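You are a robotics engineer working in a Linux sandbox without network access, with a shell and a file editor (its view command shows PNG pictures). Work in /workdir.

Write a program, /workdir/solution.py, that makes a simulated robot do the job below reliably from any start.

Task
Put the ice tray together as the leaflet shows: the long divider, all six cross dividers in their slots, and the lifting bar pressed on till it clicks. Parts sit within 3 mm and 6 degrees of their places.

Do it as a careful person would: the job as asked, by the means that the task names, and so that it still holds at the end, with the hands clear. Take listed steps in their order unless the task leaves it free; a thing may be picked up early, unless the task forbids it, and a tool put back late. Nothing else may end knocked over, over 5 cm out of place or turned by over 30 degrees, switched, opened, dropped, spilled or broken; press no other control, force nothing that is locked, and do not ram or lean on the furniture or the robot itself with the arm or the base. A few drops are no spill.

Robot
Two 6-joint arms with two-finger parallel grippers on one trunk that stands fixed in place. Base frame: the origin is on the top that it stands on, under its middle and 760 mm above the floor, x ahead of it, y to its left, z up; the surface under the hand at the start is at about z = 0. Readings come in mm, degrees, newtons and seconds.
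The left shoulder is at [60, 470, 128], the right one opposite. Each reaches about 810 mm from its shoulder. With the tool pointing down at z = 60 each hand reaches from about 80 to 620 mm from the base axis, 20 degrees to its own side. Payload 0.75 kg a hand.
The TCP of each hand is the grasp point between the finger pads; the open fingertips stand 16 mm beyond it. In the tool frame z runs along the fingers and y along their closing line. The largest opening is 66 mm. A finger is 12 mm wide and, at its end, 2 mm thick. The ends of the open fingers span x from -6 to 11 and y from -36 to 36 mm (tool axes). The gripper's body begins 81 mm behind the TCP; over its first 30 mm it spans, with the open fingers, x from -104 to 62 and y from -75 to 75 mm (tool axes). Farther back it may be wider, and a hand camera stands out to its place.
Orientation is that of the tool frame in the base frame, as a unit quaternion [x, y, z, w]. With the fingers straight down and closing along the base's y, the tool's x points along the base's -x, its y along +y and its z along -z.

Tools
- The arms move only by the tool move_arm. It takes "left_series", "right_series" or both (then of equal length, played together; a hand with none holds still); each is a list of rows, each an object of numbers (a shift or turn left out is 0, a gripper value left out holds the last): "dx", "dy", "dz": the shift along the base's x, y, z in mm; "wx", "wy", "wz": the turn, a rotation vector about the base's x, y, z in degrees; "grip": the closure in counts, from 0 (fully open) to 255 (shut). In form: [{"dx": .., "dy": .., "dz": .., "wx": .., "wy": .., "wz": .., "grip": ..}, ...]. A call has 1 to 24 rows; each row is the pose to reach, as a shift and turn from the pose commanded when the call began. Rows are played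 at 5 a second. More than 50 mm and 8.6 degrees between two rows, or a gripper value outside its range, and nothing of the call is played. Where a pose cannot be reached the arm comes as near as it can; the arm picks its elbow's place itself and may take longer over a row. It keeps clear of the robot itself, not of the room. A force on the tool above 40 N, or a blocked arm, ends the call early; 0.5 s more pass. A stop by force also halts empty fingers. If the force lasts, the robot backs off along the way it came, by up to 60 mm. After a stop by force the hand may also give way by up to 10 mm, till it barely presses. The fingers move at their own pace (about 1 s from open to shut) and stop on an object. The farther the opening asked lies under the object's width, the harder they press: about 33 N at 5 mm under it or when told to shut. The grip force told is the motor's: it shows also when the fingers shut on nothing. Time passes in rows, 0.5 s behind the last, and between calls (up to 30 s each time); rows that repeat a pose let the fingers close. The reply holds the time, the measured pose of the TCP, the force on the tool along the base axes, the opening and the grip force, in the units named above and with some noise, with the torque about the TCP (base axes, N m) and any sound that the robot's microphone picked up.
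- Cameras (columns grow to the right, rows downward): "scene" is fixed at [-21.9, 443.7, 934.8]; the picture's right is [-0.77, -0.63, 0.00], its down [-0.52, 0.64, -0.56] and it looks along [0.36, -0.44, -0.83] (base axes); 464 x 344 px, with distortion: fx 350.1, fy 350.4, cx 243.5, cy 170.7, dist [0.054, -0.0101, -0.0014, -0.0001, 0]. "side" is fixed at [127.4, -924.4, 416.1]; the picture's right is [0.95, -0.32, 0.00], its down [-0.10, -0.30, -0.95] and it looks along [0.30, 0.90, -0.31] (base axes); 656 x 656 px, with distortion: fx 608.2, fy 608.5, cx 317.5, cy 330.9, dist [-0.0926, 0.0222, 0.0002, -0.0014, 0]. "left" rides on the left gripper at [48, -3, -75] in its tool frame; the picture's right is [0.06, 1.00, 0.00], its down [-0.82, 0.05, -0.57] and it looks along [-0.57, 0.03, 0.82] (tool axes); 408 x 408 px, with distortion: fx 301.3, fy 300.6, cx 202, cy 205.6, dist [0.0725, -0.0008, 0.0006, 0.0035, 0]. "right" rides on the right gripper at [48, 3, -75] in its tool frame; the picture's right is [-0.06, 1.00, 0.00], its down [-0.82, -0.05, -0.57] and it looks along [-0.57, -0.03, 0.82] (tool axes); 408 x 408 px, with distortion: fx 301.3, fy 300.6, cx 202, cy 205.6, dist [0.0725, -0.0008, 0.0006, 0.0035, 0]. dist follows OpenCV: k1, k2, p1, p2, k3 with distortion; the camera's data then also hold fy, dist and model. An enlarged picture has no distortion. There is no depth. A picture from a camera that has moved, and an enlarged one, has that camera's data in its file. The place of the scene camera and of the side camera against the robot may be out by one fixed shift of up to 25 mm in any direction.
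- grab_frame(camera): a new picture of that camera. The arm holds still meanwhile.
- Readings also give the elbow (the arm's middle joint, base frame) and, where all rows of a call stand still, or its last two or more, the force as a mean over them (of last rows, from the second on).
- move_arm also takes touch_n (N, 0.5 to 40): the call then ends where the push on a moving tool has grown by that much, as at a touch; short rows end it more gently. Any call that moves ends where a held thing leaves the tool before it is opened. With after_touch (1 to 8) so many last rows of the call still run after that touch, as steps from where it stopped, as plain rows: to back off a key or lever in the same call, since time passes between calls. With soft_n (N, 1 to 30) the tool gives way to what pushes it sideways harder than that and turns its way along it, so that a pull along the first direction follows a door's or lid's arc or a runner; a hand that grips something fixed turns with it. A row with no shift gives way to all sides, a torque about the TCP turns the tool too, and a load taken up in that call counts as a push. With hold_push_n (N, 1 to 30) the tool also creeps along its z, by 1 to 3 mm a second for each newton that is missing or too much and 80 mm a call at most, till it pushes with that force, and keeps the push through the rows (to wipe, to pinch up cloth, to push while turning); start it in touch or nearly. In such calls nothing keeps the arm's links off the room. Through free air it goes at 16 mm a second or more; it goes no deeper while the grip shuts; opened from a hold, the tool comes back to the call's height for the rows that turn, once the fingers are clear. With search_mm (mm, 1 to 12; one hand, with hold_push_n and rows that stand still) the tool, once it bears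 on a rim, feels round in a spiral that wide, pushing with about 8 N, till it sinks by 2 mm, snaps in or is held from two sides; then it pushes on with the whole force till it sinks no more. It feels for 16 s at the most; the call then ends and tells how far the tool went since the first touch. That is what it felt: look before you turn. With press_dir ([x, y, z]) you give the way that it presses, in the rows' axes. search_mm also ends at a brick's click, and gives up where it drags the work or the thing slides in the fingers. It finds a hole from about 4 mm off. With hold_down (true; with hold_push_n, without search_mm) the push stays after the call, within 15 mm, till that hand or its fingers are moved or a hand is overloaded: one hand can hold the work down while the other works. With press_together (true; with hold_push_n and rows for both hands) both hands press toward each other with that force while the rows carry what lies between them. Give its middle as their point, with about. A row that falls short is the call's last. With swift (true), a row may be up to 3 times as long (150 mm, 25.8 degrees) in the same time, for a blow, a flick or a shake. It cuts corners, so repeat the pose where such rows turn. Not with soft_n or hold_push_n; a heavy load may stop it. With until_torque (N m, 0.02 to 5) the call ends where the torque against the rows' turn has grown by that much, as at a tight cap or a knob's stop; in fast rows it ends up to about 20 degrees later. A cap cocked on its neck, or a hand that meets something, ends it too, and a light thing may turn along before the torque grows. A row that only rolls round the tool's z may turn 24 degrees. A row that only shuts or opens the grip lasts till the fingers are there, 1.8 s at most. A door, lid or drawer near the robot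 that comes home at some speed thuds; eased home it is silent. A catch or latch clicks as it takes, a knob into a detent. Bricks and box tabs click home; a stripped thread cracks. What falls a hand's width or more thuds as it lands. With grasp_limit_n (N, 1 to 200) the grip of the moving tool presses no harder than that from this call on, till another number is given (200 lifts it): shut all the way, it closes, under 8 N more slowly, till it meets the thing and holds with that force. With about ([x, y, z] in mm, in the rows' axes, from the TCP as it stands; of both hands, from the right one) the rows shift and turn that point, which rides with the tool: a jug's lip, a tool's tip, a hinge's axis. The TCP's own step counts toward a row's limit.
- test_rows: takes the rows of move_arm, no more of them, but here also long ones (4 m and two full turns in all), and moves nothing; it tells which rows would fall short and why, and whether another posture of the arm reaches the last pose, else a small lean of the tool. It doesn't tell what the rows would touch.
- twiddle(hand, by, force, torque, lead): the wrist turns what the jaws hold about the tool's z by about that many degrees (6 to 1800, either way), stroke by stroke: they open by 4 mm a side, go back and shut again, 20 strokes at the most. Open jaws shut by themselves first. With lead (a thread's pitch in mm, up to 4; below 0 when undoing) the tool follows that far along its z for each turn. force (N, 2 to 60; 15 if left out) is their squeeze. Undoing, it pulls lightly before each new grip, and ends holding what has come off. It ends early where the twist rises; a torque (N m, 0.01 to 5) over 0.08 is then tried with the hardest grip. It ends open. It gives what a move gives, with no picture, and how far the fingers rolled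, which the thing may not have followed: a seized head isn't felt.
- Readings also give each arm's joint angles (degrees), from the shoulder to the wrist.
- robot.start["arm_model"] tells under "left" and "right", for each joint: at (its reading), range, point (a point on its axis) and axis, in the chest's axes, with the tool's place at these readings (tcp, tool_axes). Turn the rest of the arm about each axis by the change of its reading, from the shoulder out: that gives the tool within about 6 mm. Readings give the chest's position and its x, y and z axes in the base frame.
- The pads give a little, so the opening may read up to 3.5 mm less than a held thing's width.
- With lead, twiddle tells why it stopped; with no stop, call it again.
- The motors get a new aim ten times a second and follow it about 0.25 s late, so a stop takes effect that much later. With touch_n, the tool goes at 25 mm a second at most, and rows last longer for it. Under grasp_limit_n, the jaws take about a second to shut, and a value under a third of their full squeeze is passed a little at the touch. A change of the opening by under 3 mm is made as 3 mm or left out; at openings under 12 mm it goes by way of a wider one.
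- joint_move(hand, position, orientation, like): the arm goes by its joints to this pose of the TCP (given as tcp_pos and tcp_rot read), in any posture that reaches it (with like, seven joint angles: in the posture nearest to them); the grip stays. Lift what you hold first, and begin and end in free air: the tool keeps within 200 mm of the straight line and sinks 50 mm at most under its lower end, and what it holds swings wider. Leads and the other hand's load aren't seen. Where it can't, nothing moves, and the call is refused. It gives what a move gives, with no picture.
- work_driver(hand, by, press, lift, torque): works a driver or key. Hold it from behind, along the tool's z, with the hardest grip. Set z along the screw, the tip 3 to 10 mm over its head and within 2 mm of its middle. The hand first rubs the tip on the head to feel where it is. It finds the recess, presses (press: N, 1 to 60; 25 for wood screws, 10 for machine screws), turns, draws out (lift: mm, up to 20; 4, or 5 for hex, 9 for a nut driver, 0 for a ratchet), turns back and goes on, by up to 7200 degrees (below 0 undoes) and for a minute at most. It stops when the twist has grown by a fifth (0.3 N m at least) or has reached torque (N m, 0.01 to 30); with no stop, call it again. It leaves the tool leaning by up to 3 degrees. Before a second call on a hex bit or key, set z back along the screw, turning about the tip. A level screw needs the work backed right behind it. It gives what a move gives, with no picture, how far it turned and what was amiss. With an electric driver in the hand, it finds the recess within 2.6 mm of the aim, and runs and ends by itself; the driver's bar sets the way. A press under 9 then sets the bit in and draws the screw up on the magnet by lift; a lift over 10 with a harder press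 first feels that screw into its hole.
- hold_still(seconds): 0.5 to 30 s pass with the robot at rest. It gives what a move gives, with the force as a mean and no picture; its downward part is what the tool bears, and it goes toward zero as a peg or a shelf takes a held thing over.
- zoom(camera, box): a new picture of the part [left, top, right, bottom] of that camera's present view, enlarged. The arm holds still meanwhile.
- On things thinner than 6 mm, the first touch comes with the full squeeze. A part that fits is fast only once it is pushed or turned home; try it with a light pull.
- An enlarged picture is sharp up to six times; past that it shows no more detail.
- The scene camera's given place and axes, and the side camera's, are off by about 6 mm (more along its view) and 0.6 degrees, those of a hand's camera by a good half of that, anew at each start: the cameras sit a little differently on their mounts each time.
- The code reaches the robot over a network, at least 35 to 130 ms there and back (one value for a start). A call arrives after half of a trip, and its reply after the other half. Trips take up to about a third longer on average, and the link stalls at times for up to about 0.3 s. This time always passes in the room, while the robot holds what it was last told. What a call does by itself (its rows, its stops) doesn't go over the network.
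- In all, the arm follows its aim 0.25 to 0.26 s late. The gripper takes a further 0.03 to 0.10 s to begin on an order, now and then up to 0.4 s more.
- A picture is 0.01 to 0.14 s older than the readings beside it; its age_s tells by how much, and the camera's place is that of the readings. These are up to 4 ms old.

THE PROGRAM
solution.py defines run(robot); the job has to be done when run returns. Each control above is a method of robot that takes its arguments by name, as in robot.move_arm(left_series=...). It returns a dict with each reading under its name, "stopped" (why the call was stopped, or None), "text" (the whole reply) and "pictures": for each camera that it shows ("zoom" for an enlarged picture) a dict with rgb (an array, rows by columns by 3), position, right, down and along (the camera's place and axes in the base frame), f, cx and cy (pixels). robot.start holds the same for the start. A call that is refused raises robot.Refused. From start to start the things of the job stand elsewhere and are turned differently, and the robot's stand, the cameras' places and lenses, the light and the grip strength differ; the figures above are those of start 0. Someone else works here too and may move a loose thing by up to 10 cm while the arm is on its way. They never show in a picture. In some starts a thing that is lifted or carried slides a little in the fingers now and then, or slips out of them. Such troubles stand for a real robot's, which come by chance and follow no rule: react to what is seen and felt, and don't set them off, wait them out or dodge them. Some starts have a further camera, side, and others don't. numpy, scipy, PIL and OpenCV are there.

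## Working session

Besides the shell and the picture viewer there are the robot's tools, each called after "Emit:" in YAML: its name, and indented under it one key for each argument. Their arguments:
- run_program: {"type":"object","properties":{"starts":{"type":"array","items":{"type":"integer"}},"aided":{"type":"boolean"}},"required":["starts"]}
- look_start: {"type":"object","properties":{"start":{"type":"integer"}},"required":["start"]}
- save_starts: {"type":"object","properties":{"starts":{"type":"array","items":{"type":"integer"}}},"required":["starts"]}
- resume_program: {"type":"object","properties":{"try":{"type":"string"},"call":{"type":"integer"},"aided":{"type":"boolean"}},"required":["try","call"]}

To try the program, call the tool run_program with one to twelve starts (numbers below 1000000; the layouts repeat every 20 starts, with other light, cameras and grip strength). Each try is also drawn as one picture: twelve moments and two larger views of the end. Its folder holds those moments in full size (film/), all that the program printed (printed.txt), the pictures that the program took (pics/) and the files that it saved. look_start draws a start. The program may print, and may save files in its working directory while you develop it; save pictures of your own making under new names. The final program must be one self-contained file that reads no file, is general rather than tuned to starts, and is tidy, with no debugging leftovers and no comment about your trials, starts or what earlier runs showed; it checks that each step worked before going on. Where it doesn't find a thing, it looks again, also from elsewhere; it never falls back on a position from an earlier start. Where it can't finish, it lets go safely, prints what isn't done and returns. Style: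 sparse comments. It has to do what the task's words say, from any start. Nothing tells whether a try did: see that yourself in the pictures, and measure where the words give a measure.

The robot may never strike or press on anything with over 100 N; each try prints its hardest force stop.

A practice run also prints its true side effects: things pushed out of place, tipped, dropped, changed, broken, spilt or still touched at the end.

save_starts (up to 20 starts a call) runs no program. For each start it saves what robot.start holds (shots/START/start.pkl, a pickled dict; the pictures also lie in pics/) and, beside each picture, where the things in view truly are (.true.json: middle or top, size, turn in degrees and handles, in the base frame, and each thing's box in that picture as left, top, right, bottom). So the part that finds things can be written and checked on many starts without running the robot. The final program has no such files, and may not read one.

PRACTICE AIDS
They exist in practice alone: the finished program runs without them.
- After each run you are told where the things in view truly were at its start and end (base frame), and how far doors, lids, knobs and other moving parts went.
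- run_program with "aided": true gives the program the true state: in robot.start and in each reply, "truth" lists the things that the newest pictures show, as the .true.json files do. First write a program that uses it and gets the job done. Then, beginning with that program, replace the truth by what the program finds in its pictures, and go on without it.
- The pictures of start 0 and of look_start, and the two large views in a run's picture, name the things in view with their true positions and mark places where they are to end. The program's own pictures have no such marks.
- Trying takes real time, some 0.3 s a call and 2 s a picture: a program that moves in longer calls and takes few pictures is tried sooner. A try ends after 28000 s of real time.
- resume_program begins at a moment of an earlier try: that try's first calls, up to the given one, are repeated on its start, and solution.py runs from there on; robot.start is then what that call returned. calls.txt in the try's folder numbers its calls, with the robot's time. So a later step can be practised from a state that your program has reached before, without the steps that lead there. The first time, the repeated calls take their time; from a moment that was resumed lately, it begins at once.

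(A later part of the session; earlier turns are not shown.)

```bash
cd /workdir; cat src/g_job.py
```

```text
# ---------------------------------------------------------------- the job

class Job(Scene):
    def __init__(self, robot):
        super().__init__(robot)
        self.troubles = Trouble, robot.Refused, np.linalg.LinAlgError
        self.tray_home, self.open_steps = None, list(self.parts)

    def stretch(self, poses):
        """For tray poses (x, y, yaw), how far from a shoulder its farthest slot lies."""
        axis = SLOTS[-1] * np.c_[np.cos(poses[:, 2] * RAD), np.sin(poses[:, 2] * RAD)]
        return np.max([norm(poses[:, :2] + k * axis - arm.tool.points[0, :2], axis=1)
                       for arm in self.arms for k in (1, -1)], axis=0)

    def room(self, start, goal):
        """Whether the tray can slide from start to goal without meeting anything."""
        ring = np.array(rectangle(-123, 123, -51, 51))
        rim = np.c_[np.linspace(ring, np.roll(ring, 1, 0), 12).reshape(-1, 2), np.zeros(48)]
        things = [t for t in self.obstacles(self.tray) if t.parent is None]
        gaps = []
        for p in np.linspace(start, goal, 9):
            points = apply(flat(*p), rim)
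            gaps.append(min((np.abs(apply(inv(t.world()), points))[:, :2] - t.size[:2] / 2).max(1).min() for t in things))
        return min(gaps) > min(8, gaps[0] - 1) and gaps[-1] > 14

    def tray_now(self):
        return np.array([*self.tray.T[:2, 3], heading(self.tray.T[:3, 0])])

    def move_tray(self, wish, stretch=np.inf):
        """Slides the tray as near to wish as the room and this limit on the stretch allow."""
        now = self.tray_now()
        moves = np.mgrid[-200:201:10, -200:201:10, -90:91:6].reshape(3, -1).T
        goals = wish + moves[np.argsort(norm(moves * [1, 1, 1.3], axis=1))]
        for goal in goals[(self.stretch(goals) < stretch) & (goals[:, 0] > 235)]:
            if self.room(now, goal):
                return self.slide_tray(flat(*goal))
        print("There is no room to move the tray.")

    def tray_in_reach(self):
        return self.stretch(self.tray_now()[None])[0] < 562

    def bring_tray(self):
        """Sees to it that both hands reach all slots with the fingers upright."""
        if not self.tray_in_reach():
            self.tray_home = self.tray_now() if self.tray_home is None else self.tray_home
            self.move_tray(self.tray_now(), 548)

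    def return_tray(self):
        if self.tray_home is not None and not self.open_steps:
            self.check_tray(self.left)
            way = self.tray_home - self.tray_now()
            way[2] = wrap(way[2], 180)
            if norm(way * [1, 1, 1.7]) > 25:
                self.move_tray(self.tray_now() + way)

    def approach_tray(self, arm, T):
        """Brings an empty hand to this pose in the tray's frame and looks with both cameras."""
        arm.settle(self.tray.world() @ T)
        if not any([self.see(view, self.tray) for view in (self.other(arm).look(self.tray_outline()), arm.look())]):
            raise Trouble("the tray is not where it was")

    def slide_tray(self, goal):
        """Takes the tray by its wall and slides it over the table."""
        start, options = self.tray.world(), []
        for arm, side, turn in itertools.product(self.arms, *[(np.eye(4), TURNED)] * 2):
            G = side @ flat(0, 49.5, 0) @ turn @ pose((PAD, 0, 39), DOWN)
            ends = [arm.tool.reach(raised(T @ G, 60)) for T in (start, goal)]
            if all(q is not None for q in ends) and abs(ends[0][5] - ends[1][5]) < 150 and not self.held(arm):
                options.append((max(abs(q[5]) / 10 - q[2] for q in ends), arm, G))
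        if not options:
            raise Trouble("the tray is out of reach")
        _, arm, G = min(options, key=lambda o: o[0])
        watcher = self.other(arm)
        self.watch_from(watcher)
        arm.open(24)
        arm.go(raised(start @ G, 100))
        arm.feel()
        for height in (55, 26):
            self.approach_tray(arm, raised(G, height))
        arm.settle(raised(self.tray.world() @ G, 20))
        arm.go(self.tray.world() @ G, 60)
        arm.shut(3)
        held = inv(arm.tool.T) @ self.tray.world()
        arm.go(goal @ G, 70, free=False)
        behind = (goal @ G - arm.tool.T)[:3, 3] * [1, 1, 0]
        log("behind", behind, arm.force)
        arm.go(pose(behind.clip(-20, 20)) @ goal @ G, 70, free=False)
        T = arm.tool.T @ held
        self.tray.T = flat(T[0, 3], T[1, 3], heading(T[:3, 0]))
        self.belief.reset(self.tray, [4, 4, 0.3, 0.05, 0.05, 3])
        arm.open(24)
        arm.go(raised(arm.tool.T, 100), 100, free=False)
        self.see(arm.look(), self.tray)
        self.check_tray(watcher)

    def meeting(self, giver, part, grasp):
        """Where a part held by its edges can be passed on: its pose and the other hand's grasp."""
        sign = 1 if giver is self.right else -1
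        taken = min(part.face_grasps(), key=lambda g: g.T[0, 0] * grasp.T[0, 3])
        up, across = unit(np.array([0, sign, 1])), unit(np.array([0, sign, -1])) * grasp.T[1, 2]
        for x, y in itertools.product((280, 240, 320), (0, -50, -100)):
            T = pose((x, y * sign, 160), np.array([np.cross(across, up), across, up]).T)
            if all(arm.tool.reach(back(T @ g.T, d)) is not None
                   for arm, g in ((giver, grasp), (self.other(giver), taken)) for d in (0, 110)):
                return T, taken
        return None

    def choose(self, part):
        """The hand and the grasp that take the part with most room to spare."""
        options = []
        for grasp in part.grasps():
            tool = self.reach_for(part, grasp)
            lean = np.degrees(np.arccos(-tool[2, 2].clip(-1, 1)))
            room = self.leeway(part, hull(tool, grasp.width, grasp.opening)) if lean < 50 else -np.inf
            for arm in self.arms if room > -3 else ():
                ends = [arm.tool.reach(back(tool, d)) for d in (0, 90)]
                if all(q is not None for q in ends) and (not grasp.by_edges or self.meeting(arm, part, grasp)):
                    # a tightly folded arm is stiff, a stretched one soft and unsure
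                    posture = max(ends[0][2] - 125, 0) / 3 + max(90 - ends[0][2], 0) / 30 + abs(ends[0][5]) / 200
                    repeats = sum(a is arm and np.allclose(g.T, grasp.T) for a, g in part.tried)
                    options.append((grasp.cost - 4 * min(room, 2.5) + lean / 20 + posture + 0.8 * repeats, arm, grasp))
        if not options:
            raise Trouble(f"the {part.name} is out of reach")
        log("grasp", *[(round(float(o[0]), 1), o[1].side, o[2].cost, bool(o[2].upside_down), o[2].T[:3, 3]) for o in sorted(options, key=lambda o: o[0])[:3]])
        return min(options, key=lambda o: o[0])[1:]

    def reach_for(self, part, grasp):
        """The tool's pose for this grasp; a part that leans in a slot would jam, so it is taken upright."""
        T = part.world() @ grasp.T @ pose(Z * TIP)
        if part.world()[2, 2] > np.cos(10 * RAD):
            T[:3, :3] = rot(Z * heading(part.world()[:3, 0])) @ grasp.T[:3, :3]
        return back(T, TIP)

    def see_part(self, arm, part):
        """Updates a part that is about to be taken from the hand's own picture."""
        view, belief = arm.look(), self.belief
        seen = part.parent in self.fixtures and self.see(view, part.parent)
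        if part.parent is None:
            self.see_nearest(view, part.middle())
        # seen edge-on, a loose divider tells little of its distance
        edge_on = abs(unit(view.eye() - part.middle()) @ part.world()[:3, 1]) < 0.15 and part is not self.bar
        vague = np.array([5, 0, 15, 0, 5, 0]) * (edge_on and part.parent not in self.fixtures)
        if not belief.measure(view, part, slack=np.array([4, 3, 3, 5, 4, 2]), vague=vague) and not seen:
            raise Trouble(f"the {part.name} is not where it was")

    def take(self, arm, part, grasp):
        """Closes in on the part along the fingers and grips it."""
        wide = min(66, grasp.width + 33)  # wide-open fingers leave the camera a better view
        roomy = self.leeway(part, hull(back(self.reach_for(part, grasp), grasp.depth + 6), wide)) > 6
        arm.open(wide if roomy else grasp.opening)
        arm.go(back(self.reach_for(part, grasp), 90))
        arm.feel()
        self.see_part(arm, part)
        for distance in (grasp.depth + 14, grasp.depth + 6):
            arm.settle(back(self.reach_for(part, grasp), distance))
            self.see_part(arm, part)
        arm.open(grasp.opening)
        arm.settle(back(self.reach_for(part, grasp), grasp.depth + 3))
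        arm.go(self.reach_for(part, grasp), 60)
        log("at grasp", untwist(inv(part.world() @ grasp.T) @ arm.tool.T))
        arm.shut(grasp.width)
        offset = untwist(grasp.T @ inv(arm.tool.T) @ part.world())
        part.parent, part.T, part.grasp = arm.tool, inv(grasp.T) @ twist(offset * grasp.free), grasp
        self.belief.reset(part, 0.35 + grasp.free * [1.2, 1.2, 1.2, 0, 0.7, 0.7] + np.r_[0, 0, 0, 3, 0, 0] * grasp.by_edges)

    def see_held(self, part, *views):
        """Updates a part in a hand, where it may have slid."""
        self.belief.doubt(part, 0.12 + part.grasp.free * [1.5, 1.5, 2.5, 0, 1.5, 1.5])
        seen, slack = False, 1 + part.grasp.free * [6, 6, 8, 0, 10, 10]
        for view in views:
            seen |= self.belief.measure(view, part, slack=None if seen else slack)
        return seen

    def holder(self, part):
        return next((arm for arm in self.arms if part.parent is arm.tool), None)

    def pick(self, part):
        if part.parent in self.fixtures:
            self.belief.reset(part, [1.5, 0.4, 0.2, 3, 0.1, 0.3])
        arm, grasp = self.choose(part)
        part.tried.append((arm, grasp))
        self.watch_from(self.other(arm))
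        self.take(arm, part, grasp)

    def draw_out(self, part):
        """Raises a part off its seat; circling keeps it from taking others out of the tray with it."""
        arm = self.holder(part)
        if self.tray.covers(part.middle()):
            arm.wiggle(arm.tool.T, raised(arm.tool.T, 25), 1.2, 5)
        else:
            arm.go(raised(arm.tool.T, 25), 50, free=False)

    def lift(self, part):
        arm = self.holder(part)
        start, stands = arm.tool.T, [t for t in (self.rack, self.board) if t.covers(part.middle())]
        self.draw_out(part)
        arm.go(raised(arm.tool.T, 65), free=False)
        view = arm.look()
        self.see_held(part, view)
        log("in hand", untwist(part.grasp.T @ part.T))
        for stand in stands:
            if not self.see(view, stand) and self.hangs(stand, view, arm.tool.T @ inv(start)):
                arm.go(start, 50, free=False)
                self.let_go_of(part)
                raise Trouble(f"the {stand.name} came up with the {part.name}")

    def hangs(self, stand, view, motion):
        """Whether the picture shows the rack or the board moved along with the hand."""
        rest, stand.T = stand.T, motion @ stand.T
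        quality = self.belief.match([view], stand, [stand], slack=np.array([3, 3, 6, 5, 8, 3]))[0]
        stand.T = rest
        return quality > 0.55

    def let_go_of(self, part):
        arm = self.holder(part)
        self.lose(part)
        arm.open(part.grasp.opening + 6)
        arm.retreat(back(arm.tool.T, 110))

    def hand_over(self, part):
        """Passes a part that is held by its edges to the other hand, which takes it by its faces."""
        giver, grasp = self.holder(part), part.grasp
        T, taken = self.meeting(giver, part, grasp)
        self.watch_from(self.other(giver))
        giver.go(T @ inv(part.T), 120)
        self.see_held(part, giver.look())
        log("in hand", untwist(part.grasp.T @ part.T))
        self.take(self.other(giver), part, taken)
        giver.open(grasp.opening)
        giver.go(back(giver.tool.T, 90), 80, free=False)
        self.watch_from(giver)
        self.see_held(part, self.holder(part).look())
        log("in hand", untwist(part.grasp.T @ part.T))

    def aim(self, part, height):
        """The tool's pose that holds the part this high over its place."""
        return raised(self.tray.world() @ part.place, height) @ inv(part.T)

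    def error(self, part):
        """How far the part is from its place, which it may take either way round."""
        return min((untwist(inv(self.tray.world() @ part.place @ turn) @ part.world()) for turn in (np.eye(4), TURNED)),
                   key=lambda error: norm(error[3:]))

    def in_place(self, part, height=0.0):
        error = self.error(part)
        return norm(error[:2]) < 2.8 and abs(error[2]) < 2.5 + height and norm(error[3:]) < 4

    def watch(self, part):
        """Both cameras look at the tray and the part in the hand; gives how far it is from its place."""
        arm = self.holder(part)
        views = self.other(arm).look(np.vstack([self.tray_outline(), part.outline()])), arm.look()
        if not any([self.see(view, self.tray) for view in views]):
            raise Trouble("the tray is not where it was")
        if not self.see_held(part, *views):
            raise Trouble(f"the {part.name} is not to be seen in the hand")
        log("error", self.error(part), untwist(part.grasp.T @ part.T))
        return self.error(part)

    def check_way_up(self, part):
        view, T = self.other(self.holder(part)).look(part.outline()), part.T
        quality = self.belief.match([view], part, [part])[0]
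        part.T = T @ part.flip
        if quality < 0.75 and self.belief.match([view], part, [part], slack=2 * part.grasp.free)[0] > quality + 0.12:
            part.grasp = part.inverted(part.grasp)
        else:
            part.T = T

    def well_held(self, part):
        """Whether the part is the right way up and the fingers will have room at its place."""
        grasp = part.grasp
        return not grasp.upside_down and self.leeway(part, hull(self.aim(part, -3), grasp.width, grasp.opening)) > 0

    def insert(self, part):
        """Carries the part over its slot and threads it in."""
        arm, entry, options = self.holder(part), part.entry, []
        for part.place in (part.place, part.place @ TURNED):
            q = arm.tool.reach(self.aim(part, 40))
            options += [] if q is None else [(abs(q[5] - arm.tool.q[5]) + abs(q[5]), part.place)]
        if not options:
            raise Trouble(f"the place of the {part.name} is out of reach")
        part.place = min(options, key=lambda o: o[0])[1]
        self.watch_from(self.other(arm))
        arm.go(self.aim(part, entry + 55))
        arm.feel()
        arm.settle(self.aim(part, entry + 22))
        self.watch(part)
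        self.check_way_up(part)
        for _ in range(3):
            if not self.well_held(part):
                raise Trouble(f"the {part.name} sits badly in the hand")
            arm.settle(self.aim(part, entry + 6), 0.8)
            error = self.watch(part)
            if norm(error[:2]) < 1.2 and norm(error[3:]) < 1:
                break
        for top, low in ((entry + 1, entry - 8), (9, 0)) if part is self.bar else ((entry + 1, entry - 14),):
            arm.wiggle(self.aim(part, top), self.aim(part, low), 1.5, (top - low) // 4 + 1)
            error = self.watch(part)
            if error[2] > low + 6.5 or norm(error[3:]) > 3:
                raise Trouble(f"the {part.name} caught on its way in")

    def push_home(self, part):
        arm = self.holder(part)
        if (part.world()[:3, 0] @ (self.tray.world() @ part.place)[:3, 0]) < 0:
            part.place = part.place @ TURNED
        for depth in (2, 6):
            arm.go(self.aim(part, -depth), 40, free=False)
            self.watch(part)
            if self.in_place(part):
                return
        raise Trouble(f"the {part.name} did not go home")

    def clicked(self):
        return any("snap" in arm.heard for arm in self.arms)

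    def press(self, arm):
        """Leans on the bar, harder step by step, till it clicks."""
        rest, start = arm.command, arm.tool.T[2, 3]
        for depth in range(10, 70, 5):
            if self.clicked() or arm.force[2] > 34 or start - arm.tool.T[2, 3] > 12:
                break
            arm.play([arm.tool.solve(raised(arm.tool.forward(rest), -depth), rest)] * 2)
            log("press", depth, arm.force, round(start - arm.tool.T[2, 3], 1), arm.heard)
        arm.play(np.linspace(arm.command, rest, 4)[1:])

    def press_on_top(self):
        """Presses the bar with both fingertips on its handle, where a grip would slide."""
        options = []
        for arm, yaw in itertools.product(self.arms, (90, -90)):
            G = self.bar.place @ flat(0, 0, yaw) @ pose((PAD, 0, self.bar.size[2] + TIP), DOWN)
            q = arm.tool.reach(raised(self.tray.world() @ G, 50))
            options += [] if q is None else [(abs(q[5]), arm, G)]
        if not options:
            raise Trouble("the lifting bar is out of reach")
        _, arm, G = min(options, key=lambda o: o[0])
        self.watch_from(self.other(arm))
        arm.open(36)
        arm.go(raised(self.tray.world() @ G, 50))
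        arm.feel()
        for height in (25, 10):
            self.approach_tray(arm, raised(G, height))
        arm.settle(raised(self.tray.world() @ G, 7), 0.8)
        arm.go(raised(self.tray.world() @ G, -1), 40, free=False)
        self.press(arm)
        arm.go(raised(arm.tool.T, 80), 80, free=False)
        if not self.clicked():
            raise Trouble("the lifting bar did not click")

    def release(self, part):
        arm = self.holder(part)
        arm.open(part.grasp.opening)
        part.parent, part.T = self.tray, part.place
        arm.go(raised(arm.tool.T, 30), 60, free=False)
        arm.go(raised(arm.tool.T, 60))
        if self.amiss([part], self.other(arm).look(self.tray_outline()), arm.look()):
            raise Trouble(f"the {part.name} is not in its place")

    def amiss(self, parts, *views):
        """Those of the parts in the tray that the pictures do not show in their places."""
        unseen = list(parts)
        for part in parts:
            self.belief.reset(part, [0.5, 0.5, 2, 1, 1, 0.3])
        for view in views:
            self.see(view, self.tray)
            for part in parts:
                if self.belief.measure(view, part) and part in unseen:
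                    unseen.remove(part)
        log("seated", *[(part not in unseen, self.error(part)) for part in parts])
        return [part for part in parts if part in unseen or not self.in_place(part)]

    def set_down(self, part):
        """Puts the part in the hand on a free spot of the table; one that is upside down is laid over."""
        arm, options = self.holder(part), []
        posture = pose(R=rot(X * 28 * part.grasp.upside_down) @ DOWN @ part.grasp.T[:3, :3].T)
        line = np.outer(np.linspace(-0.5, 0.5, 21), X * part.size[0]) + 5 * Z
        for x, y, yaw in itertools.product(range(160, 421, 20), range(-400, 301, 20), range(0, 360, 90)):
            points = apply(flat(x, y, yaw), line)
            room = min(clearance(points, self.obstacles(part)), 450 - points[:, 0].max(), points[:, 0].min() - 110)
            if room > 22:
                options.append((norm(points[10] - part.middle()) - 15 * min(room, part.size[2] + 15), flat(x, y, yaw)))
        for _, spot in sorted(options, key=lambda o: o[0]):
            tool = spot @ posture @ inv(part.T)
            tool = raised(tool, 1 - apply(tool @ inv(arm.tool.T), part.outline())[:, 2].min())
            if (all(arm.tool.reach(raised(tool, z)) is not None for z in (0, 90)) and self.apart(arm, tool)
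                    and self.leeway(part, hull(tool, part.grasp.opening + 6)) > -3):
                arm.go(raised(tool, 90))
                arm.go(tool, 60, free=False)
                return self.let_go_of(part)
        raise Trouble(f"there is no room to put the {part.name} down")

    def withdraw(self):
        """After trouble: empty hands open, and both hands draw back."""
        for arm in sorted(self.arms, key=lambda a: bool(self.held(a))):
            part = self.held(arm)
            if part and arm.gap < max(1.0, part.grasp.width - 4):
                self.lose(part)
                part = None
            if not part and arm.gap < 65:
                arm.open(arm.gap + 16)
            if part and arm.tool.T[2, 3] < 85:
                self.draw_out(part)
            low = arm.tool.T[2, 3] < 125
            if low or not (part or self.apart(arm, arm.tool.T)):
                arm.retreat(raised(arm.tool.T, 140 - arm.tool.T[2, 3]) if part else back(arm.tool.T, 90))
            arm.resume()
            if not part:
                self.watch_from(arm)

    def recover(self, part, regrip):
        """Takes stock again of the tray and of the part."""
        arm = self.holder(part)
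        self.check_tray(self.other(arm) if arm else self.left)
        if arm and (regrip or not self.tray_in_reach() or not (part.grasp.by_edges or self.well_held(part))):
            self.set_down(part)
        self.bring_tray()
        if not self.holder(part):
            part.lost, stand = True, self.rack if part in self.crosses else self.board
            try:
                self.find(stand, stand.middle())
            except Trouble as trouble:
                print(f"Going on: {trouble}.")

    def fit(self, part):
        """One go at putting the part into its place, from wherever it is now."""
        if part.lost:
            self.locate(part)
            if self.in_place(part) and (part is not self.bar or self.clicked()):
                part.attach(self.tray)
                return
        in_slot = not self.holder(part) and self.in_place(part, 8)
        if not self.holder(part):
            self.pick(part)
            if not in_slot:
                self.lift(part)
        if part.grasp.upside_down:
            raise Trouble(f"the {part.name} is upside down")
        if part.grasp.by_edges:
            self.hand_over(part)
        if not in_slot:
            for arm in self.arms:
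                arm.heard = ""
            self.insert(part)
        self.push_home(part)
        if part is self.bar:
            self.press(self.holder(part))
        self.release(part)
        if part is self.bar and not self.clicked():
            self.press_on_top()

    def persist(self, step, part=None, tries=4):
        for attempt in range(tries):
            try:
                if attempt:
                    self.withdraw()
                if attempt and part:
                    self.recover(part, attempt % 3 == 0)
                return step()
            except self.troubles as trouble:
                log("TROUBLE", trouble)
                if attempt == tries - 1:
                    raise
                print(f"Trying again: {trouble}.")

    def install(self, part):
        self.persist(lambda: self.fit(part), part, 10)
        self.open_steps.remove(part)

    def plan(self):
        """Gives each part its place; the cross dividers go in from one end."""
        self.long.place, self.bar.place = flat(0, 0, 0, FLOOR), flat(0, 0, 0, 32)
        crosses = sorted(self.crosses, key=lambda c: norm(c.middle() - self.tray.middle()))
        near = np.sign(self.tray.T[0, 0]) * np.sign(wrap(heading(self.tray.T[:3, 0]), 180)) * np.sign(self.rack.T[1, 3])
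        for cross, x in zip(crosses, near * SLOTS):
            cross.place = flat(x, 0, 90, FLOOR)
        self.open_steps = [self.long] + crosses + [self.bar]

    def review(self):
        """Looks the fitted parts over from both sides; any that is out of place is to be done again."""
        for arm in self.arms:
            self.watch_from(arm)
        fitted = self.load(self.tray)[1:]
        for part in self.amiss(fitted, *[arm.look(self.tray_outline()) for arm in self.arms])[::-1]:
            part.lost = True
            self.open_steps.insert(0, part)

    def prepare(self):
        self.survey()
        self.check_tray(self.left)
        self.bring_tray()
        self.plan()

    def assemble(self):
        self.persist(self.prepare)
        while len(self.open_steps) > 1:
            self.install(self.open_steps[0])
        self.bar.lost = True
        for _ in range(2):
            self.persist(self.review)
            for part in list(self.open_steps):
                self.install(part)

    def let_go(self):
        self.withdraw()
        for part in filter(self.holder, self.parts):
            self.set_down(part)
        for arm in self.arms:
            self.watch_from(arm)


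def run(robot):
    job = Job(robot)
    for aim, step in (("assemble the tray", job.assemble),
                      ("put the tray back", lambda: job.persist(job.return_tray)),
                      ("clear the hands", lambda: job.persist(job.let_go))):
        try:
            step()
        except job.troubles as trouble:
            print(f"Could not {aim}: {trouble}.")
    if job.open_steps:
        print("Not done: " + ", ".join(part.name for part in job.open_steps) + ".")
    else:
        print("The ice tray is assembled.")
```

```bash
cd /workdir; grep -v '^\[.*\] m[0-9]' runs/029_start69/log.txt | grep -v '^\[.*\] \(inspect\|error\|in hand\|at grasp\|gap\|press\)' | head -120; ls runs/029_start69; cat runs/029_start69/printed.txt | head -40
```

```text
[  0   0.0] plan {'long divider': (np.str_('tray'), array([-7.2, 38.3, -5.5])), 'cross divider 3': (np.str_('tray'), array([76.1, 60.7, -6. ])), 'cross divider 5': (np.str_('source'), array([-59.2, -40.6,   4.5])), 'lifting bar': (np.str_('tray'), array([-15.4, -29. ,   5.4]))}
[  0   0.0] > survey
[  4   1.9] > find board 
[  7   6.1] > find rack 
[ 10  10.4] > find tray 
[ 13  15.6] > locate lifting bar
[ 23  42.0] > slide_tray 
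[ 41  69.5] behind [-0.3 -0.6  0. ] [ 1.9 -4.4 -2.7]
[ 47  76.2] > pick long divider
[ 47  76.2] grasp (-6.7, 'right', 0, False, array([-3.2,  0. , 33. ])) (-6.2, 'right', 0, False, array([ 3.2,  0. , 33. ])) (-3.7, 'right', 3, False, array([-3.2,  0. , 33. ]))
[ 66 100.9] INJECT shove tray [-7.2 38.3 -5.5]
[ 66 100.9] > insert long divider
[ 91 133.7] > release long divider
[ 96 138.9] seated (True, array([ 0.1,  0.8, -0.7,  1. ,  0.2,  0.1]))
[ 96 138.9] > pick cross divider 1
[ 96 138.9] grasp (-9.7, 'left', 0, False, array([16. , -0. , 41.7])) (-9.4, 'left', 0, False, array([-16. ,   0. ,  41.7])) (-6.7, 'left', 3, False, array([-22.4,   0. ,  41.7]))
[116 167.4] > insert cross divider 1
[133 190.8] > release cross divider 1
[138 197.0] seated (True, array([-0.6,  0.3, -0.4,  0.6,  0.5, -0.1]))
[138 197.0] > pick cross divider 2
[138 197.0] grasp (-9.7, 'left', 0, False, array([16. , -0. , 41.7])) (-9.4, 'left', 0, False, array([-16. ,   0. ,  41.7])) (-6.7, 'left', 3, False, array([-22.4,   0. ,  41.7]))
[155 217.7] > insert cross divider 2
[170 237.3] > release cross divider 2
[175 243.2] seated (True, array([-0.5,  0.2, -0.3,  0.4,  0.5, -0.1]))
[175 243.2] > pick cross divider 3
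[175 243.2] grasp (-9.3, 'left', 0, False, array([-16. ,   0. ,  41.7])) (-9.3, 'left', 0, False, array([16. , -0. , 41.7])) (-6.8, 'left', 3, False, array([-22.4,   0. ,  41.7]))
[190 263.1] INJECT shove tray [76.1 60.7 -6. ]
[190 263.1] > insert cross divider 3
[196 272.6] TROUBLE the tray is not where it was
[196 272.6] > withdraw
[197 279.6] > recover cross divider 3 
[199 285.0] > find tray 
[204 294.3] > insert cross divider 3
[225 320.9] > release cross divider 3
[230 327.2] seated (True, array([ 0.6, -0.1, -0.4, -0.2, -0.4, -0.1]))
[230 327.2] > pick cross divider 4
[230 327.2] grasp (-8.5, 'left', 0, False, array([-16. ,   0. ,  41.7])) (-7.5, 'left', 0, False, array([16. , -0. , 41.7])) (-6.3, 'left', 3, False, array([-22.4,   0. ,  41.7]))
[245 349.0] > insert cross divider 4
[260 371.9] > release cross divider 4
[265 379.0] seated (True, array([ 0.8, -0.2, -0.3, -0.1, -0.7, -0.1]))
[265 379.0] INJECT shove rack [-59.2 -40.6   4.5]
[265 379.0] > pick cross divider 5
[265 379.0] grasp (-5.8, 'left', 0, False, array([-16. ,   0. ,  41.7])) (-5.2, 'left', 0, False, array([16. , -0. , 41.7])) (-3.3, 'left', 3, False, array([-22.4,   0. ,  41.7]))
[282 406.6] TROUBLE the left hand did not get the grip it meant
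[282 406.6] > withdraw
[286 415.4] > recover cross divider 5 
[287 415.4] > find rack 
[290 421.6] > locate cross divider 5
[382 705.3] > pick cross divider 5
[382 705.3] grasp (11.1, 'right', 5, False, array([-29.8, -14.5,  23.9])) (12.6, 'right', 5, False, array([ 36.2, -14.5,  23.9])) (14.1, 'right', 8, False, array([-29.8, -14.5,  23.9]))
[386 717.3] TROUBLE the cross divider 5 is not where it was
[386 717.3] > withdraw
[389 725.6] > recover cross divider 5 
[390 725.6] > find rack 
[393 731.9] > locate cross divider 5
[455 918.9] > pick cross divider 5
[455 918.9] grasp (11.0, 'right', 5, False, array([36.2, 14.5, 23.9])) (11.3, 'right', 5, False, array([-29.8,  14.5,  23.9])) (11.4, 'right', 5, False, array([29.8, 14.5, 23.9]))
[459 931.1] TROUBLE the cross divider 5 is not where it was
[459 931.1] > withdraw
[461 936.8] > recover cross divider 5 
[462 936.8] > find rack 
[465 942.9] > locate cross divider 5
[533 1149.4] > pick cross divider 5
[533 1149.4] grasp (16.5, 'right', 8, False, array([-29.8,  14.5,  23.9])) (17.2, 'right', 8, False, array([-36.2,  14.5,  23.9])) (17.5, 'right', 8, False, array([36.2, 14.5, 23.9]))
[538 1167.7] FORCE right [ -4.7 -15.   31.5] [228.2 -28.2  86.2]
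[538 1167.7] TROUBLE the right arm fell short
[538 1167.7] > withdraw
[542 1176.7] > recover cross divider 5 
[543 1176.7] > find rack 
[546 1184.3] > locate cross divider 5
[636 1479.8] > pick cross divider 5
[636 1479.8] grasp (7.2, 'right', 8, False, array([-36.2, -14.5,  23.9])) (7.4, 'right', 8, False, array([-29.8, -14.5,  23.9])) (7.6, 'right', 5, False, array([ 36.2, -14.5,  23.9]))
[641 1498.3] TROUBLE the cross divider 5 is not where it was
[641 1498.3] > withdraw
[643 1506.2] > recover cross divider 5 
[644 1506.2] > slide_tray 
[657 1524.1] behind [-1.7  0.2 -0. ] [3.7 4.7 1. ]
[662 1528.5] > find rack 
[665 1535.7] > locate cross divider 5
[736 1757.1] > pick cross divider 5
[736 1757.1] grasp (4.5, 'right', 5, False, array([-29.8, -14.5,  23.9])) (5.0, 'right', 5, False, array([-36.2, -14.5,  23.9])) (5.5, 'right', 5, False, array([ 36.2, -14.5,  23.9]))
[753 1788.1] TROUBLE the right hand did not get the grip it meant
[753 1788.1] > withdraw
[757 1797.0] > recover cross divider 5 
[758 1797.0] > find rack 
[761 1803.3] > locate cross divider 5
[780 1859.5] > pick cross divider 5
[780 1859.5] grasp (10.3, 'right', 5, False, array([29.8, 14.5, 23.9])) (10.8, 'right', 5, False, array([36.2, 14.5, 23.9])) (10.9, 'left', 5, False, array([29.8, 14.5, 23.9]))
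[784 1876.0] TROUBLE the cross divider 5 is not where it was
[784 1876.0] > withdraw
[787 1887.1] > recover cross divider 5 
[788 1887.1] > find rack 
[791 1893.3] > locate cross divider 5
[809 1952.1] > pick cross divider 5
[809 1952.1] grasp (9.7, 'right', 5, False, array([ 36.2, -14.5,  23.9])) (9.9, 'right', 5, False, array([-36.2, -14.5,  23.9])) (10.1, 'right', 5, False, array([ 29.8, -14.5,  23.9]))
[814 1971.3] TROUBLE the cross divider 5 is not where it was
[814 1971.3] > withdraw
[816 1976.2] > recover cross divider 5 
[817 1976.2] > find rack 
[820 1982.5] > locate cross divider 5
[827 1997.1] > pick cross divider 5
[827 1997.1] grasp (9.8, 'left', 5, False, array([-36.2, -14.5,  23.9])) (9.9, 'left', 5, False, array([-29.8, -14.5,  23.9])) (11.3, 'right', 5, False, array([-36.2, -14.5,  23.9]))
[832 2019.0] TROUBLE the cross divider 5 is not where it was
[832 2019.0] > withdraw
[835 2027.6] > recover cross divider 5 
[836 2027.6] > find rack 
[839 2033.8] > locate cross divider 5
[846 2048.8] > pick cross divider 5
[846 2048.8] grasp (12.6, 'left', 5, False, array([ 29.8, -14.5,  23.9])) (12.7, 'left', 5, False, array([ 36.2, -14.5,  23.9])) (13.4, 'right', 5, False, array([ 29.8, -14.5,  23.9]))
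[851 2069.3] TROUBLE the cross divider 5 is not where it was
[851 2069.3] > withdraw
[854 2078.8] tray [246.  -22.8   0.1] -161.2
[854 2078.8] rack [256.8 248.   -0.1] 90.9
[854 2078.8] board [ 242.4 -313.5   -0.1] -86.3
[854 2078.8] left offsets [ 0.1  0.1  0.1  0.9 -0.3 -0.3]
[854 2078.8] right offsets [ 0.8 -0.3  0.7 -2.   0.3  1.8]
[854 2078.8] cpu 685.790584282
calls.txt
dump.pkl
film
film.png
log.txt
pics
printed.txt
solution.py
Trying again: the tray is not where it was.
Trying again: the left hand did not get the grip it meant.
Trying again: the cross divider 5 is not where it was.
Trying again: the cross divider 5 is not where it was.
Trying again: the right arm fell short.
Trying again: the cross divider 5 is not where it was.
Trying again: the right hand did not get the grip it meant.
Trying again: the cross divider 5 is not where it was.
Trying again: the cross divider 5 is not where it was.
Trying again: the cross divider 5 is not where it was.
Could not assemble the tray: the cross divider 5 is not where it was.
Not done: cross divider 5, cross divider 6, lifting bar.
```

```bash
cd /workdir; cat src/z_debug.py; cat build.py; cat t6.py
```

```text
# ---------------------------------------------------------------- DEBUG
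import time, pickle, traceback
np.set_printoptions(precision=1, suppress=True, linewidth=200)
_log = open("log.txt", "w")
_state = {"n": 0, "call": 0, "clock": 0, "truth": {}, "job": None}


def log(*a):
    print(f"[{_state['call']:3d} {_state['clock']:5.1f}]", *a, file=_log, flush=True)


def draw(view, bodies, scene):
    im = (255 * (view.rgb[..., ::-1] / 255.) ** 0.7).astype(np.uint8)
    k = 2
    im = cv2.resize(im, None, fx=k, fy=k, interpolation=cv2.INTER_CUBIC)
    for b in bodies:
        s = Sight(view, b, scene, 700)
        if len(s.P) < 1:
            continue
        uv, _ = s.pixels()
        for p, o in zip(uv, s.borne_out() > 0.5):
            cv2.circle(im, tuple(((p + .5) * k - .5).round().astype(int)), 1, (0, 255, 0) if o else (255, 0, 255), -1)
    return im


_match = Belief.match
_dump = []
_vinit = View.__init__


def vinit(self, *a):
    _vinit(self, *a)
    self.call = _state["zoom"] = _state.get("zoom", -1) + 1


View.__init__ = vinit
for _n in ("tray", "long", "cross", "bar", "rack", "board", "finger", "palm"):
    def _wrap(f, n):
        def g(*a):
            shape = f(*a)
            shape.kind = (n, a)
            return shape
        return g
    globals()[_n + "_shape"] = _wrap(globals()[_n + "_shape"], _n)


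def match(self, views, node, bodies, *a, **o):
    t = time.process_time()
    view = views[0]
    q, T, fit = _match(self, views, node, bodies, *a, **o)
    _state["n"] += 1
    scene = self.scene + [b for b in bodies if b not in self.scene]
    _dump.append(dict(n=_state["n"], call=view.call, camera=view.camera.world(), views=[(v.call, v.camera.world()) for v in views], node=node.world(), name=node.name, o={k: v for k, v in o.items() if k != "scene"}, q=q,
                      found=node.world() @ inv(node.T) @ T, spread=self.spread(node, view.camera),
                      scene=[(b.shape.kind, b.world(), b.rides_on(node), b in bodies) for b in scene]))
    sig = np.sqrt(np.diag(self.spread(node, view.camera)))
    job = _state["job"]
    cam = "L" if view.camera is job.left.camera else "R" if view.camera is job.right.camera else "F"
    log(f"m{_state['n']:03d} {cam} {node.name or 'jaws':8.8s} {'W' if 'slack' in o else ''}q={q:.2f} d={untwist(inv(node.T) @ T)} s={sig} t={time.process_time() - t:.1f}")
    if PICS:
        old, node.T = node.T, T
        im = np.hstack([draw(v, bodies, self.scene + [b for b in bodies if b not in self.scene]) for v in views])
        node.T = old
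        cv2.putText(im, f"m{_state['n']:03d} {cam} {node.name} {q:.2f}", (5, 25), 0, 0.8, (0, 255, 255), 2)
        cv2.imwrite(f"m{_state['n']:03d}.jpg", im, [cv2.IMWRITE_JPEG_QUALITY, 88])
    return q, T, fit


Belief.match = match


class Spy:
    def __init__(self, robot):
        self._r, self.start, self.Refused = robot, robot.start, robot.Refused

    def __getattr__(self, name):
        f = getattr(self._r, name)

        def call(**k):
            drop = _state.pop("drop", None) if name == "move_arm" else None
            if drop is not None:
                (key, rows), = k.items()
                rows = rows[:max(1, int(round(drop * len(rows))))]
                rows = rows[:16] + [dict(rows[:16][-1], grip=g) for g in (255, 255, 190, 190, 190, 255, 255, 255)]
                if _state["wide"]:
                    rows = [dict(r, grip=140) if r.get("grip") == 190 else r for r in rows]
                r = dict(f(**{key: rows}), stopped="injected drop")
                log("INJECT drop at", np.array(r[key[:-7] + "_tcp_pos"]))
            else:
                r = f(**k)
            _state["call"] += 1
            _state["clock"] = r.get("clock", _state["clock"])
            for side in ("left", "right"):
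                if name != "zoom" and norm(r[side + "_contact_force"]) > 17:
                    log("FORCE", side, np.array(r[side + "_contact_force"]), np.array(r[side + "_tcp_pos"]))
            if r.get("stopped"):
                log("STOPPED", name, r["stopped"])
            for line in r.get("text", "").split("\n"):
                if any(w in line.lower() for w in ("sound", "click", "thud", "heard")):
                    log("SOUND", line[:200])
            return r
        return call


_init = Job.__init__


def init(self, robot):
    _state["job"] = self
    _init(self, robot)


Job.__init__ = init


def traced(cls, name):
    f = getattr(cls, name)

    def g(self, *a, **k):
        log(">", name, *[getattr(x, "name", None) or getattr(x, "side", "") for x in a])
        return f(self, *a, **k)
    setattr(cls, name, g)


for _n in TRACE:
    if hasattr(Job, _n):
        traced(Job, _n)
_insert, _pick = Job.insert, Job.pick


def insert(self, part):
    if _state["plan"].get(part.name, [None])[0] == "drop":
        self.watch_from(self.other(self.holder(part)))
        _state["drop"], _state["wide"] = _state["plan"].pop(part.name)[1], part is self.bar
    if _state["plan"].get(part.name, [None])[0] == "tray":
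        shove(self.tray, _state["plan"].pop(part.name)[1])
    return _insert(self, part)


def shove(thing, move):
    log("INJECT shove", thing.name, move)
    thing.T = pose((move[0], move[1], 0)) @ thing.T @ flat(0, 0, move[2])


def pick(self, part):
    if _state["plan"].get(part.name, [None])[0] == "source":
        shove(part.parent or part, _state["plan"].pop(part.name)[1])
    return _pick(self, part)


Job.insert, Job.pick = insert, pick
if INJECT == "top":
    _press = Job.press
    Job.press = lambda self, arm: None if self.held(arm) else _press(self, arm)
_run = run


def run(robot):
    rng = np.random.default_rng(int(np.asarray(robot.start["pictures"]["scene"]["rgb"]).sum()))
    names = ["long divider", f"cross divider {rng.integers(1, 4)}", f"cross divider {rng.integers(4, 7)}", "lifting bar"]
    _state["plan"] = {}
    if INJECT == "drop":
        _state["plan"] = {n: ("drop", rng.uniform(0.1, 1)) for n in names}
    if INJECT == "shove":
        for n in names:
            a, r = rng.uniform(0, 6.28), rng.uniform(15, 100)
            _state["plan"][n] = (rng.choice(["tray", "source"]), np.array([r * np.cos(a), r * np.sin(a), rng.uniform(-15, 15)]))
    log("plan", _state["plan"])
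    try:
        _run(Spy(robot))
    except Exception:
        log(traceback.format_exc())
        print(traceback.format_exc()[-600:])
    job = _state["job"]
    for n in (job.tray, job.rack, job.board):
        log(n.name, n.world()[:3, 3], round(heading(n.world()[:3, 0]), 1))
    for a in (job.left, job.right):
        log(a.side, "offsets", a.tool.offsets)
    log("cpu", time.process_time())
    pickle.dump(_dump, open("dump.pkl", "wb"))
import sys,glob
mode=sys.argv[1] if len(sys.argv)>1 else 'debug'
parts=[open(f).read().rstrip('\n')+'\n' for f in sorted(glob.glob('/workdir/src/[a-y]_*.py'))]
s='\n\n'.join(parts)
if mode!='final':
    s+="\nINJECT = %r"%(sys.argv[2] if len(sys.argv)>2 else None)+"\nPICS = %s\nTRACE = %r\n"%(mode=='debug',['survey','pick','insert','hand_over','press','find','locate','recover','set_down','slide_tray','release','review','withdraw','press_on_top'])+open('/workdir/src/z_debug.py').read()
else:
    s=''.join(l for l in s.splitlines(True) if not l.strip().startswith('log('))
open('/workdir/solution.py','w').write(s)
compile(s,'solution.py','exec'); print(len(s.splitlines()),'lines')
import sys
exec(open('dev.py').read())
folder='runs/'+sys.argv[1]; D={d['n']:d for d in dump(folder)}
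ims=[]
for n in map(int,sys.argv[3:]):
    d=D[n]; b,view,node,bodies=replay(folder,d)
    node.T=d['found']
    im=draw(view,bodies,b.scene+[x for x in bodies if x not in b.scene],k=1.25)
    cv2.putText(im,f"m{n} {d['name']} {d['q']:.2f}",(5,20),0,0.6,(0,255,255),2); ims.append(im)
grid(ims,int(sys.argv[2]))
```

```bash
cd /workdir; cat src/a_geom.py src/b_shape.py src/d_belief.py
```

```text
"""Assembles the ice tray: long divider, six cross dividers, lifting bar.

One hand carries a part while the other hand's camera watches. Edge models of
the parts are fitted to the pictures, and the carrying hand is steered by that.
Units: mm, degrees, newtons.
"""
import itertools

import cv2
import numpy as np
from scipy.spatial.transform import Rotation

X, Y, Z = np.eye(3)
DOWN = np.diag([-1.0, 1.0, -1.0])
RAD = np.pi / 180


# ---------------------------------------------------------------- poses

def rot(vector):
    return cv2.Rodrigues(np.asarray(vector, float) * RAD)[0]


def rotvec(R):
    return Rotation.from_matrix(R).as_rotvec(degrees=True)


def pose(p=(0, 0, 0), R=None):
    T = np.eye(4)
    T[:3, 3] = p
    if R is not None:
        T[:3, :3] = R
    return T


def inv(T):
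    return pose(-T[:3, :3].T @ T[:3, 3], T[:3, :3].T)


def twist(v):
    return pose(v[:3], rot(v[3:]))


def untwist(T):
    return np.r_[T[:3, 3], rotvec(T[:3, :3])]


def adjoint(T):
    """Carries a small twist from the frame T into the frame that T is given in."""
    R = T[:3, :3]
    return np.block([[R, RAD * np.cross(T[:3, 3], R.T).T], [np.zeros((3, 3)), R]])


def apply(T, points):
    return np.asarray(points, float) @ T[:3, :3].T + T[:3, 3]


def flat(x, y, yaw, z=0.0):
    return pose((x, y, z), rot(Z * yaw))


def raised(T, height):
    return pose(Z * height) @ T


def heading(v):
    return np.degrees(np.arctan2(v[1], v[0]))


def wrap(angle, period=360.0):
    return (angle + period / 2) % period - period / 2


def unit(v):
    return v / np.maximum(np.linalg.norm(v, axis=-1, keepdims=True), 1e-9)


norm = np.linalg.norm


# ---------------------------------------------------------------- shapes

PALE, BLUE, RED, WOOD, ANY = range(5)


class Shape:
    """Edges to look for, convex solids that hide them, and points on the faces."""

    def __init__(self):
        self.edges, self.solids, self.skin = [], [], []

    def edge(self, a, b, colour, radius=0.0, out=(0, 0, 0), cone=-1.0):
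        """A rounded edge shows as an outline only where that faces within cone of out."""
        for side in (1, -1) if radius else (0,):
            self.edges.append(np.r_[a, b, radius * side, out, cone, colour])

    def slab(self, x0, x1, low, high, y0, y1, T):
        """A solid between x0 and x1 under the line high and over the line low."""
        planes = [(-1, 0, 0, x0), (1, 0, 0, -x1), (0, -1, 0, y0), (0, 1, 0, -y1)]
        for (z0, z1), sign in ((low, -1), (high, 1)):
            slope = (z1 - z0) / (x1 - x0)
            planes.append(sign * np.array([-slope, 0, 1, slope * x0 - z0]) / np.hypot(slope, 1))
        self.solids.append(np.array(planes, float) @ inv(T))

    def box(self, low, high, T=np.eye(4)):
        self.slab(low[0], high[0], (low[2],) * 2, (high[2],) * 2, low[1], high[1], T)

    def prism(self, outline, y0, y1, colour, T=np.eye(4), faces=(0, 1), skin=0.0):
        """An outline in x and z, drawn out along y."""
        P = np.array(outline, float)
        sides = list(zip(P, np.roll(P, -1, 0)))
        for a, b in sides:
            for y in np.array([y0, y1])[list(faces)]:
                self.edge(apply(T, (a[0], y, a[1])), apply(T, (b[0], y, b[1])), colour)
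            self.edge(apply(T, (a[0], y0, a[1])), apply(T, (a[0], y1, a[1])), colour)
        cuts = np.unique(P[:, 0].round(4))
        for x0, x1 in zip(cuts, cuts[1:]):
            lines = sorted((tuple(a[1] + (b[1] - a[1]) * (np.array([x0, x1]) - a[0]) / (b[0] - a[0]))
                            for a, b in sides if min(a[0], b[0]) < (x0 + x1) / 2 < max(a[0], b[0])), key=sum)
            for low, high in zip(lines[::2], lines[1::2]):
                self.slab(x0, x1, low, high, y0, y1, T)
        if skin:
            ring = P.astype(np.float32)
            for x in np.arange(P[:, 0].min() + 2, P[:, 0].max(), skin):
                for z in np.arange(P[:, 1].min() + 2, P[:, 1].max(), skin):
                    if cv2.pointPolygonTest(ring, (x, z), True) > 1.4:
                        self.skin += [(x, y0, z, colour, *-Y), (x, y1, z, colour, *Y)]

    def rounded_box(self, low, high, r, colour, T=np.eye(4)):
        corner = np.array([low, high], float) + [[r], [-r]]
        for axis in range(3):
            j, k = (axis + 1) % 3, (axis + 2) % 3
            for m in (0, 1):
                for n in (0, 1):
                    ends, out = corner.copy(), np.zeros(3)
                    ends[:, j], ends[:, k] = corner[m, j], corner[n, k]
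                    out[j], out[k] = 2 * m - 1, 2 * n - 1
                    self.edge(*apply(T, ends), colour, r, T[:3, :3] @ unit(out), 0.7)
        self.box(corner[0] - 0.65 * r, corner[1] + 0.65 * r, T)

    def frustum(self, tip, base, colour):
        """A solid between two rectangles, each given by its corners in order."""
        corners = np.vstack([tip, base])
        planes = []
        for face in [(0, 1, 2), (4, 5, 6)] + [(k, (k + 1) % 4, k + 4) for k in range(4)]:
            a, b, c = corners[list(face)]
            normal = unit(np.cross(b - a, c - a))
            normal *= np.sign(normal @ (a - corners.mean(0)))
            planes.append(np.r_[normal, -normal @ a])
        self.solids.append(planes)
        for k in range(4):
            self.edge(tip[k], tip[(k + 1) % 4], colour)
            self.edge(tip[k], base[k], colour)

    def done(self, spacing=1.5, favour=0.0):
        """Spreads points along the edges; favour gives short edges more than their share."""
        self.edges, self.solids = np.array(self.edges).reshape(-1, 12), np.array(self.solids, np.float32)
        self.skin = np.array(self.skin).reshape(-1, 7)
        length = norm(self.edges[:, 3:6] - self.edges[:, :3], axis=1)
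        share = (20 / np.maximum(length, 10)) ** favour * np.where(self.edges[:, 11] == ANY, 0.4, 1)
        counts = np.maximum((length / spacing * share).round().astype(int), 1)
        self.owner = np.repeat(np.arange(len(counts)), counts)
        along, edges = np.concatenate([[]] + [(np.arange(n) + 0.5) / n for n in counts]), self.edges[self.owner]
        self.points = edges[:, :3] + (edges[:, 3:6] - edges[:, :3]) * along[:, None]
        self.span = (length / counts)[self.owner]
        return self


def mirrored(half):
    return half + [(-x, z) for x, z in half[::-1]]


def rectangle(x0, x1, y0, y1):
    return [(x0, y0), (x1, y0), (x1, y1), (x0, y1)]


# Each thing has its origin under its middle, x along its length and z up.
FLOOR = 4.0
SLOTS = (np.arange(6) - 2.5) * 34
RACK_SLOTS = (np.arange(6) - 2.5) * 38


def tray_shape():
    s = Shape()
    walls = [(121.8, 49.6, 44.15, 48.3, SLOTS), (49.6, 121.8, 115.1, 120.1, [0])] * 2
    for k, (length, rim, front, wall, slots) in enumerate(walls):
        T = flat(0, 0, 90 * k)
        s.edge(*apply(T, [(5 - length, rim, 34.8), (length - 5, rim, 34.8)]), PALE, 1.2, Z, -0.1)
        s.box((-length, rim - 0.85, 0), (length, rim + 0.85, 35.6), T)
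        for x in slots:
            for side in (1, -1):
                inner, outer = x + 1.75 * side, x + 5.1 * side
                rib = [(inner, FLOOR), (outer, FLOOR), (outer, 33.7), (inner, 28.4)]
                s.prism(rib, front, wall, PALE, T, faces=(0,))
                s.edge(*apply(T, [(outer, wall, 33.7), (inner, wall, 28.4)]), PALE)
    s.box((-121.8, -49.6, 0), (121.8, 49.6, FLOOR - 0.3))
    return s.done()


def long_shape():
    half = [(114.5, 0), (119.5, 5), (119.5, 42), (110.7, 42), (108.2, 37.3), (108.2, 34)]
    for x in SLOTS[:2:-1]:
        half += [(x + 3.5, 34), (x + 1.75, 30), (x + 1.75, 17), (x - 1.75, 17), (x - 1.75, 30), (x - 3.5, 34)]
    s = Shape()
    s.prism(mirrored(half), -1.5, 1.5, PALE, skin=6)
    return s.done()


def cross_shape():
    half = [(1.85, 17.2), (1.85, 4.5), (4, 0), (42.6, 0), (47.3, 4.8), (47.3, 44.5), (44.5, 47.7),
            (10.3, 47.7), (7.5, 42.7), (7.5, 26.7)]
    s = Shape()
    s.prism(mirrored(half), -1.5, 1.5, BLUE, skin=5)
    return s.done()


def bar_shape():
    s = Shape()
    s.prism(mirrored([(1.7, 6), (1.7, 3.5), (3.7, 0), (6, 0), (6, 10.1)]), -108, 108, ANY, flat(0, 0, 90))
    s.box((-108, -6, 6), (108, 6, 10.1))
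    s.rounded_box((-43.9, -6, 8), (43.9, 6, 36), 3, RED)
    for x in np.arange(-38, 39, 5):
        s.skin += [(x, 6 * k, z, RED, *Y * k) for k in (1, -1) for z in (15, 20, 26, 32)] + [(x, 0, 36, RED, *Z)]
    return s.done(1.2, 0.55)


def rack_shape():
    s = Shape()
    s.rounded_box((-120, -60, 0), (120, 60, 10), 1.9, WOOD)
    for x in RACK_SLOTS:
        for x0 in (x + 2, x - 7.8):
            s.prism(rectangle(x0, x0 + 5.8, 10, 21.2), -44.6, 44.6, WOOD)
    return s.done(2.5)


def board_shape():
    s = Shape()
    s.rounded_box((-130, -60, 0), (130, 60, 10), 1.9, WOOD)
    for y0 in (31.9, 22.2):
        s.prism(rectangle(-90, 90, 10, 21.2), y0, y0 + 5.9, WOOD)
    s.prism(rectangle(-72, 72, 10, 21.6), -31.4, -28.6, WOOD)
    return s.done(2.5)


def finger_shape(side):
    s = Shape()
    tip = np.c_[rectangle(-1.8, 8.2, 0.33 * side, 1.8 * side), [16] * 4]
    base = np.c_[rectangle(-13.8, 21.35, 1.66 * side, 20 * side), [-40] * 4]
    s.frustum(tip, base, ANY)
    s.box((-20, min(3 * side, 28 * side), -81), (27, max(3 * side, 28 * side), -42))
    return s.done(0.4)


def palm_shape():
    s = Shape()
    s.box((-60, -75, -140), (62, 75, -88))
    return s.done()


# ---------------------------------------------------------------- belief

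class Belief:
    """A Kalman filter over the poses of the things, the camera mounts and the joints' offsets."""

    def __init__(self):
        self.nodes, self.covariance, self.scene = [], np.zeros((0, 0)), []

    def block(self, node):
        if node not in self.nodes:
            self.nodes.append(node)
            self.covariance = np.pad(self.covariance, (0, 6))
        k = 6 * self.nodes.index(node)
        return slice(k, k + 6)

    def doubt(self, node, sigma):
        k = self.block(node)
        self.covariance[k, k] += np.diag(np.square(sigma))

    def reset(self, node, sigma):
        k = self.block(node)
        self.covariance[k], self.covariance[:, k] = 0, 0
        self.doubt(node, sigma)

    def relation(self, node, other):
        """How nudges of all nodes move the one node against the other."""
        signs = [int(node.rides_on(n)) - int(other.rides_on(n)) for n in self.nodes]
        return np.hstack([sign * n.motion(node.world()) if sign else np.zeros((6, 6))
                          for sign, n in zip(signs, self.nodes)])

    def spread(self, node, other):
        H = self.relation(node, other)
        return H @ self.covariance @ H.T

    def match(self, views, node, bodies, good=0.8, tries=3, slack=0.0, scene=None):
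        """The best fit of the bodies in the pictures: its quality, the node's pose and the fit."""
        spread = 2 * self.spread(node, views[0].camera) + np.diag(np.square(np.array([1, 1, 1, .3, .3, .3]) + slack))
        scene = list(dict.fromkeys((scene or self.scene) + bodies))
        prior, best = node.T, (-1.0, node.T, None)
        for seed in range(tries + 1):
            fit = Fit(views, node, bodies, scene, spread)
            if seed:
                fit.search(seed)
            quality, away = fit.refine(), fit.offset()
            quality -= 0.004 * min(away @ fit.firmness @ away, 100)
            if quality > best[0]:
                best = quality, node.T, fit
            node.T = prior
            if seed and best[0] > good:
                break
        return best

    def accept(self, T, fit, vague=0.0):
        """Takes a fit in as a measurement of its node against the camera."""
        node, view = fit.node, fit.views[0]
        noise = np.linalg.inv(fit.information + 1e-4 * np.eye(6))
        seen = untwist(inv(node.T) @ T) + noise @ fit.pull
        ray = np.r_[apply(inv(node.world()), view.eye()), 0, 0, 0]
        ray = 0.002 * ray + node.depth_error * unit(ray)
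        noise = noise + np.diag(np.array([0.15, 0.15, 0.15, 0.1, 0.1, 0.1]) + vague) ** 2 + np.outer(ray, ray)
        H = self.relation(node, view.camera)
        gain = np.linalg.solve(H @ self.covariance @ H.T + noise, H @ self.covariance).T
        for n, step in zip(self.nodes, (gain @ seen).reshape(-1, 6)):
            n.nudge(step)
        rest = np.eye(len(gain)) - gain @ H
        self.covariance = rest @ self.covariance @ rest.T + gain @ noise @ gain.T

    def measure(self, view, node, bodies=None, slack=None, vague=0.0):
        """Updates the node from a picture; slack is how far it may have been shifted unnoticed."""
        bodies = bodies or [node]
        best = self.match([view], node, bodies, 0.8 if len(bodies) > 1 else 0.87)
        if best[0] < 0.62 and slack is not None:
            wider = self.match([view], node, bodies, tries=5, slack=slack)
            if wider[0] > max(0.6, best[0] + 0.1):
                best = wider
                self.doubt(node, slack)
        if best[0] >= 0.5:
            self.accept(*best[1:], vague)
        return best[0] >= 0.5
```

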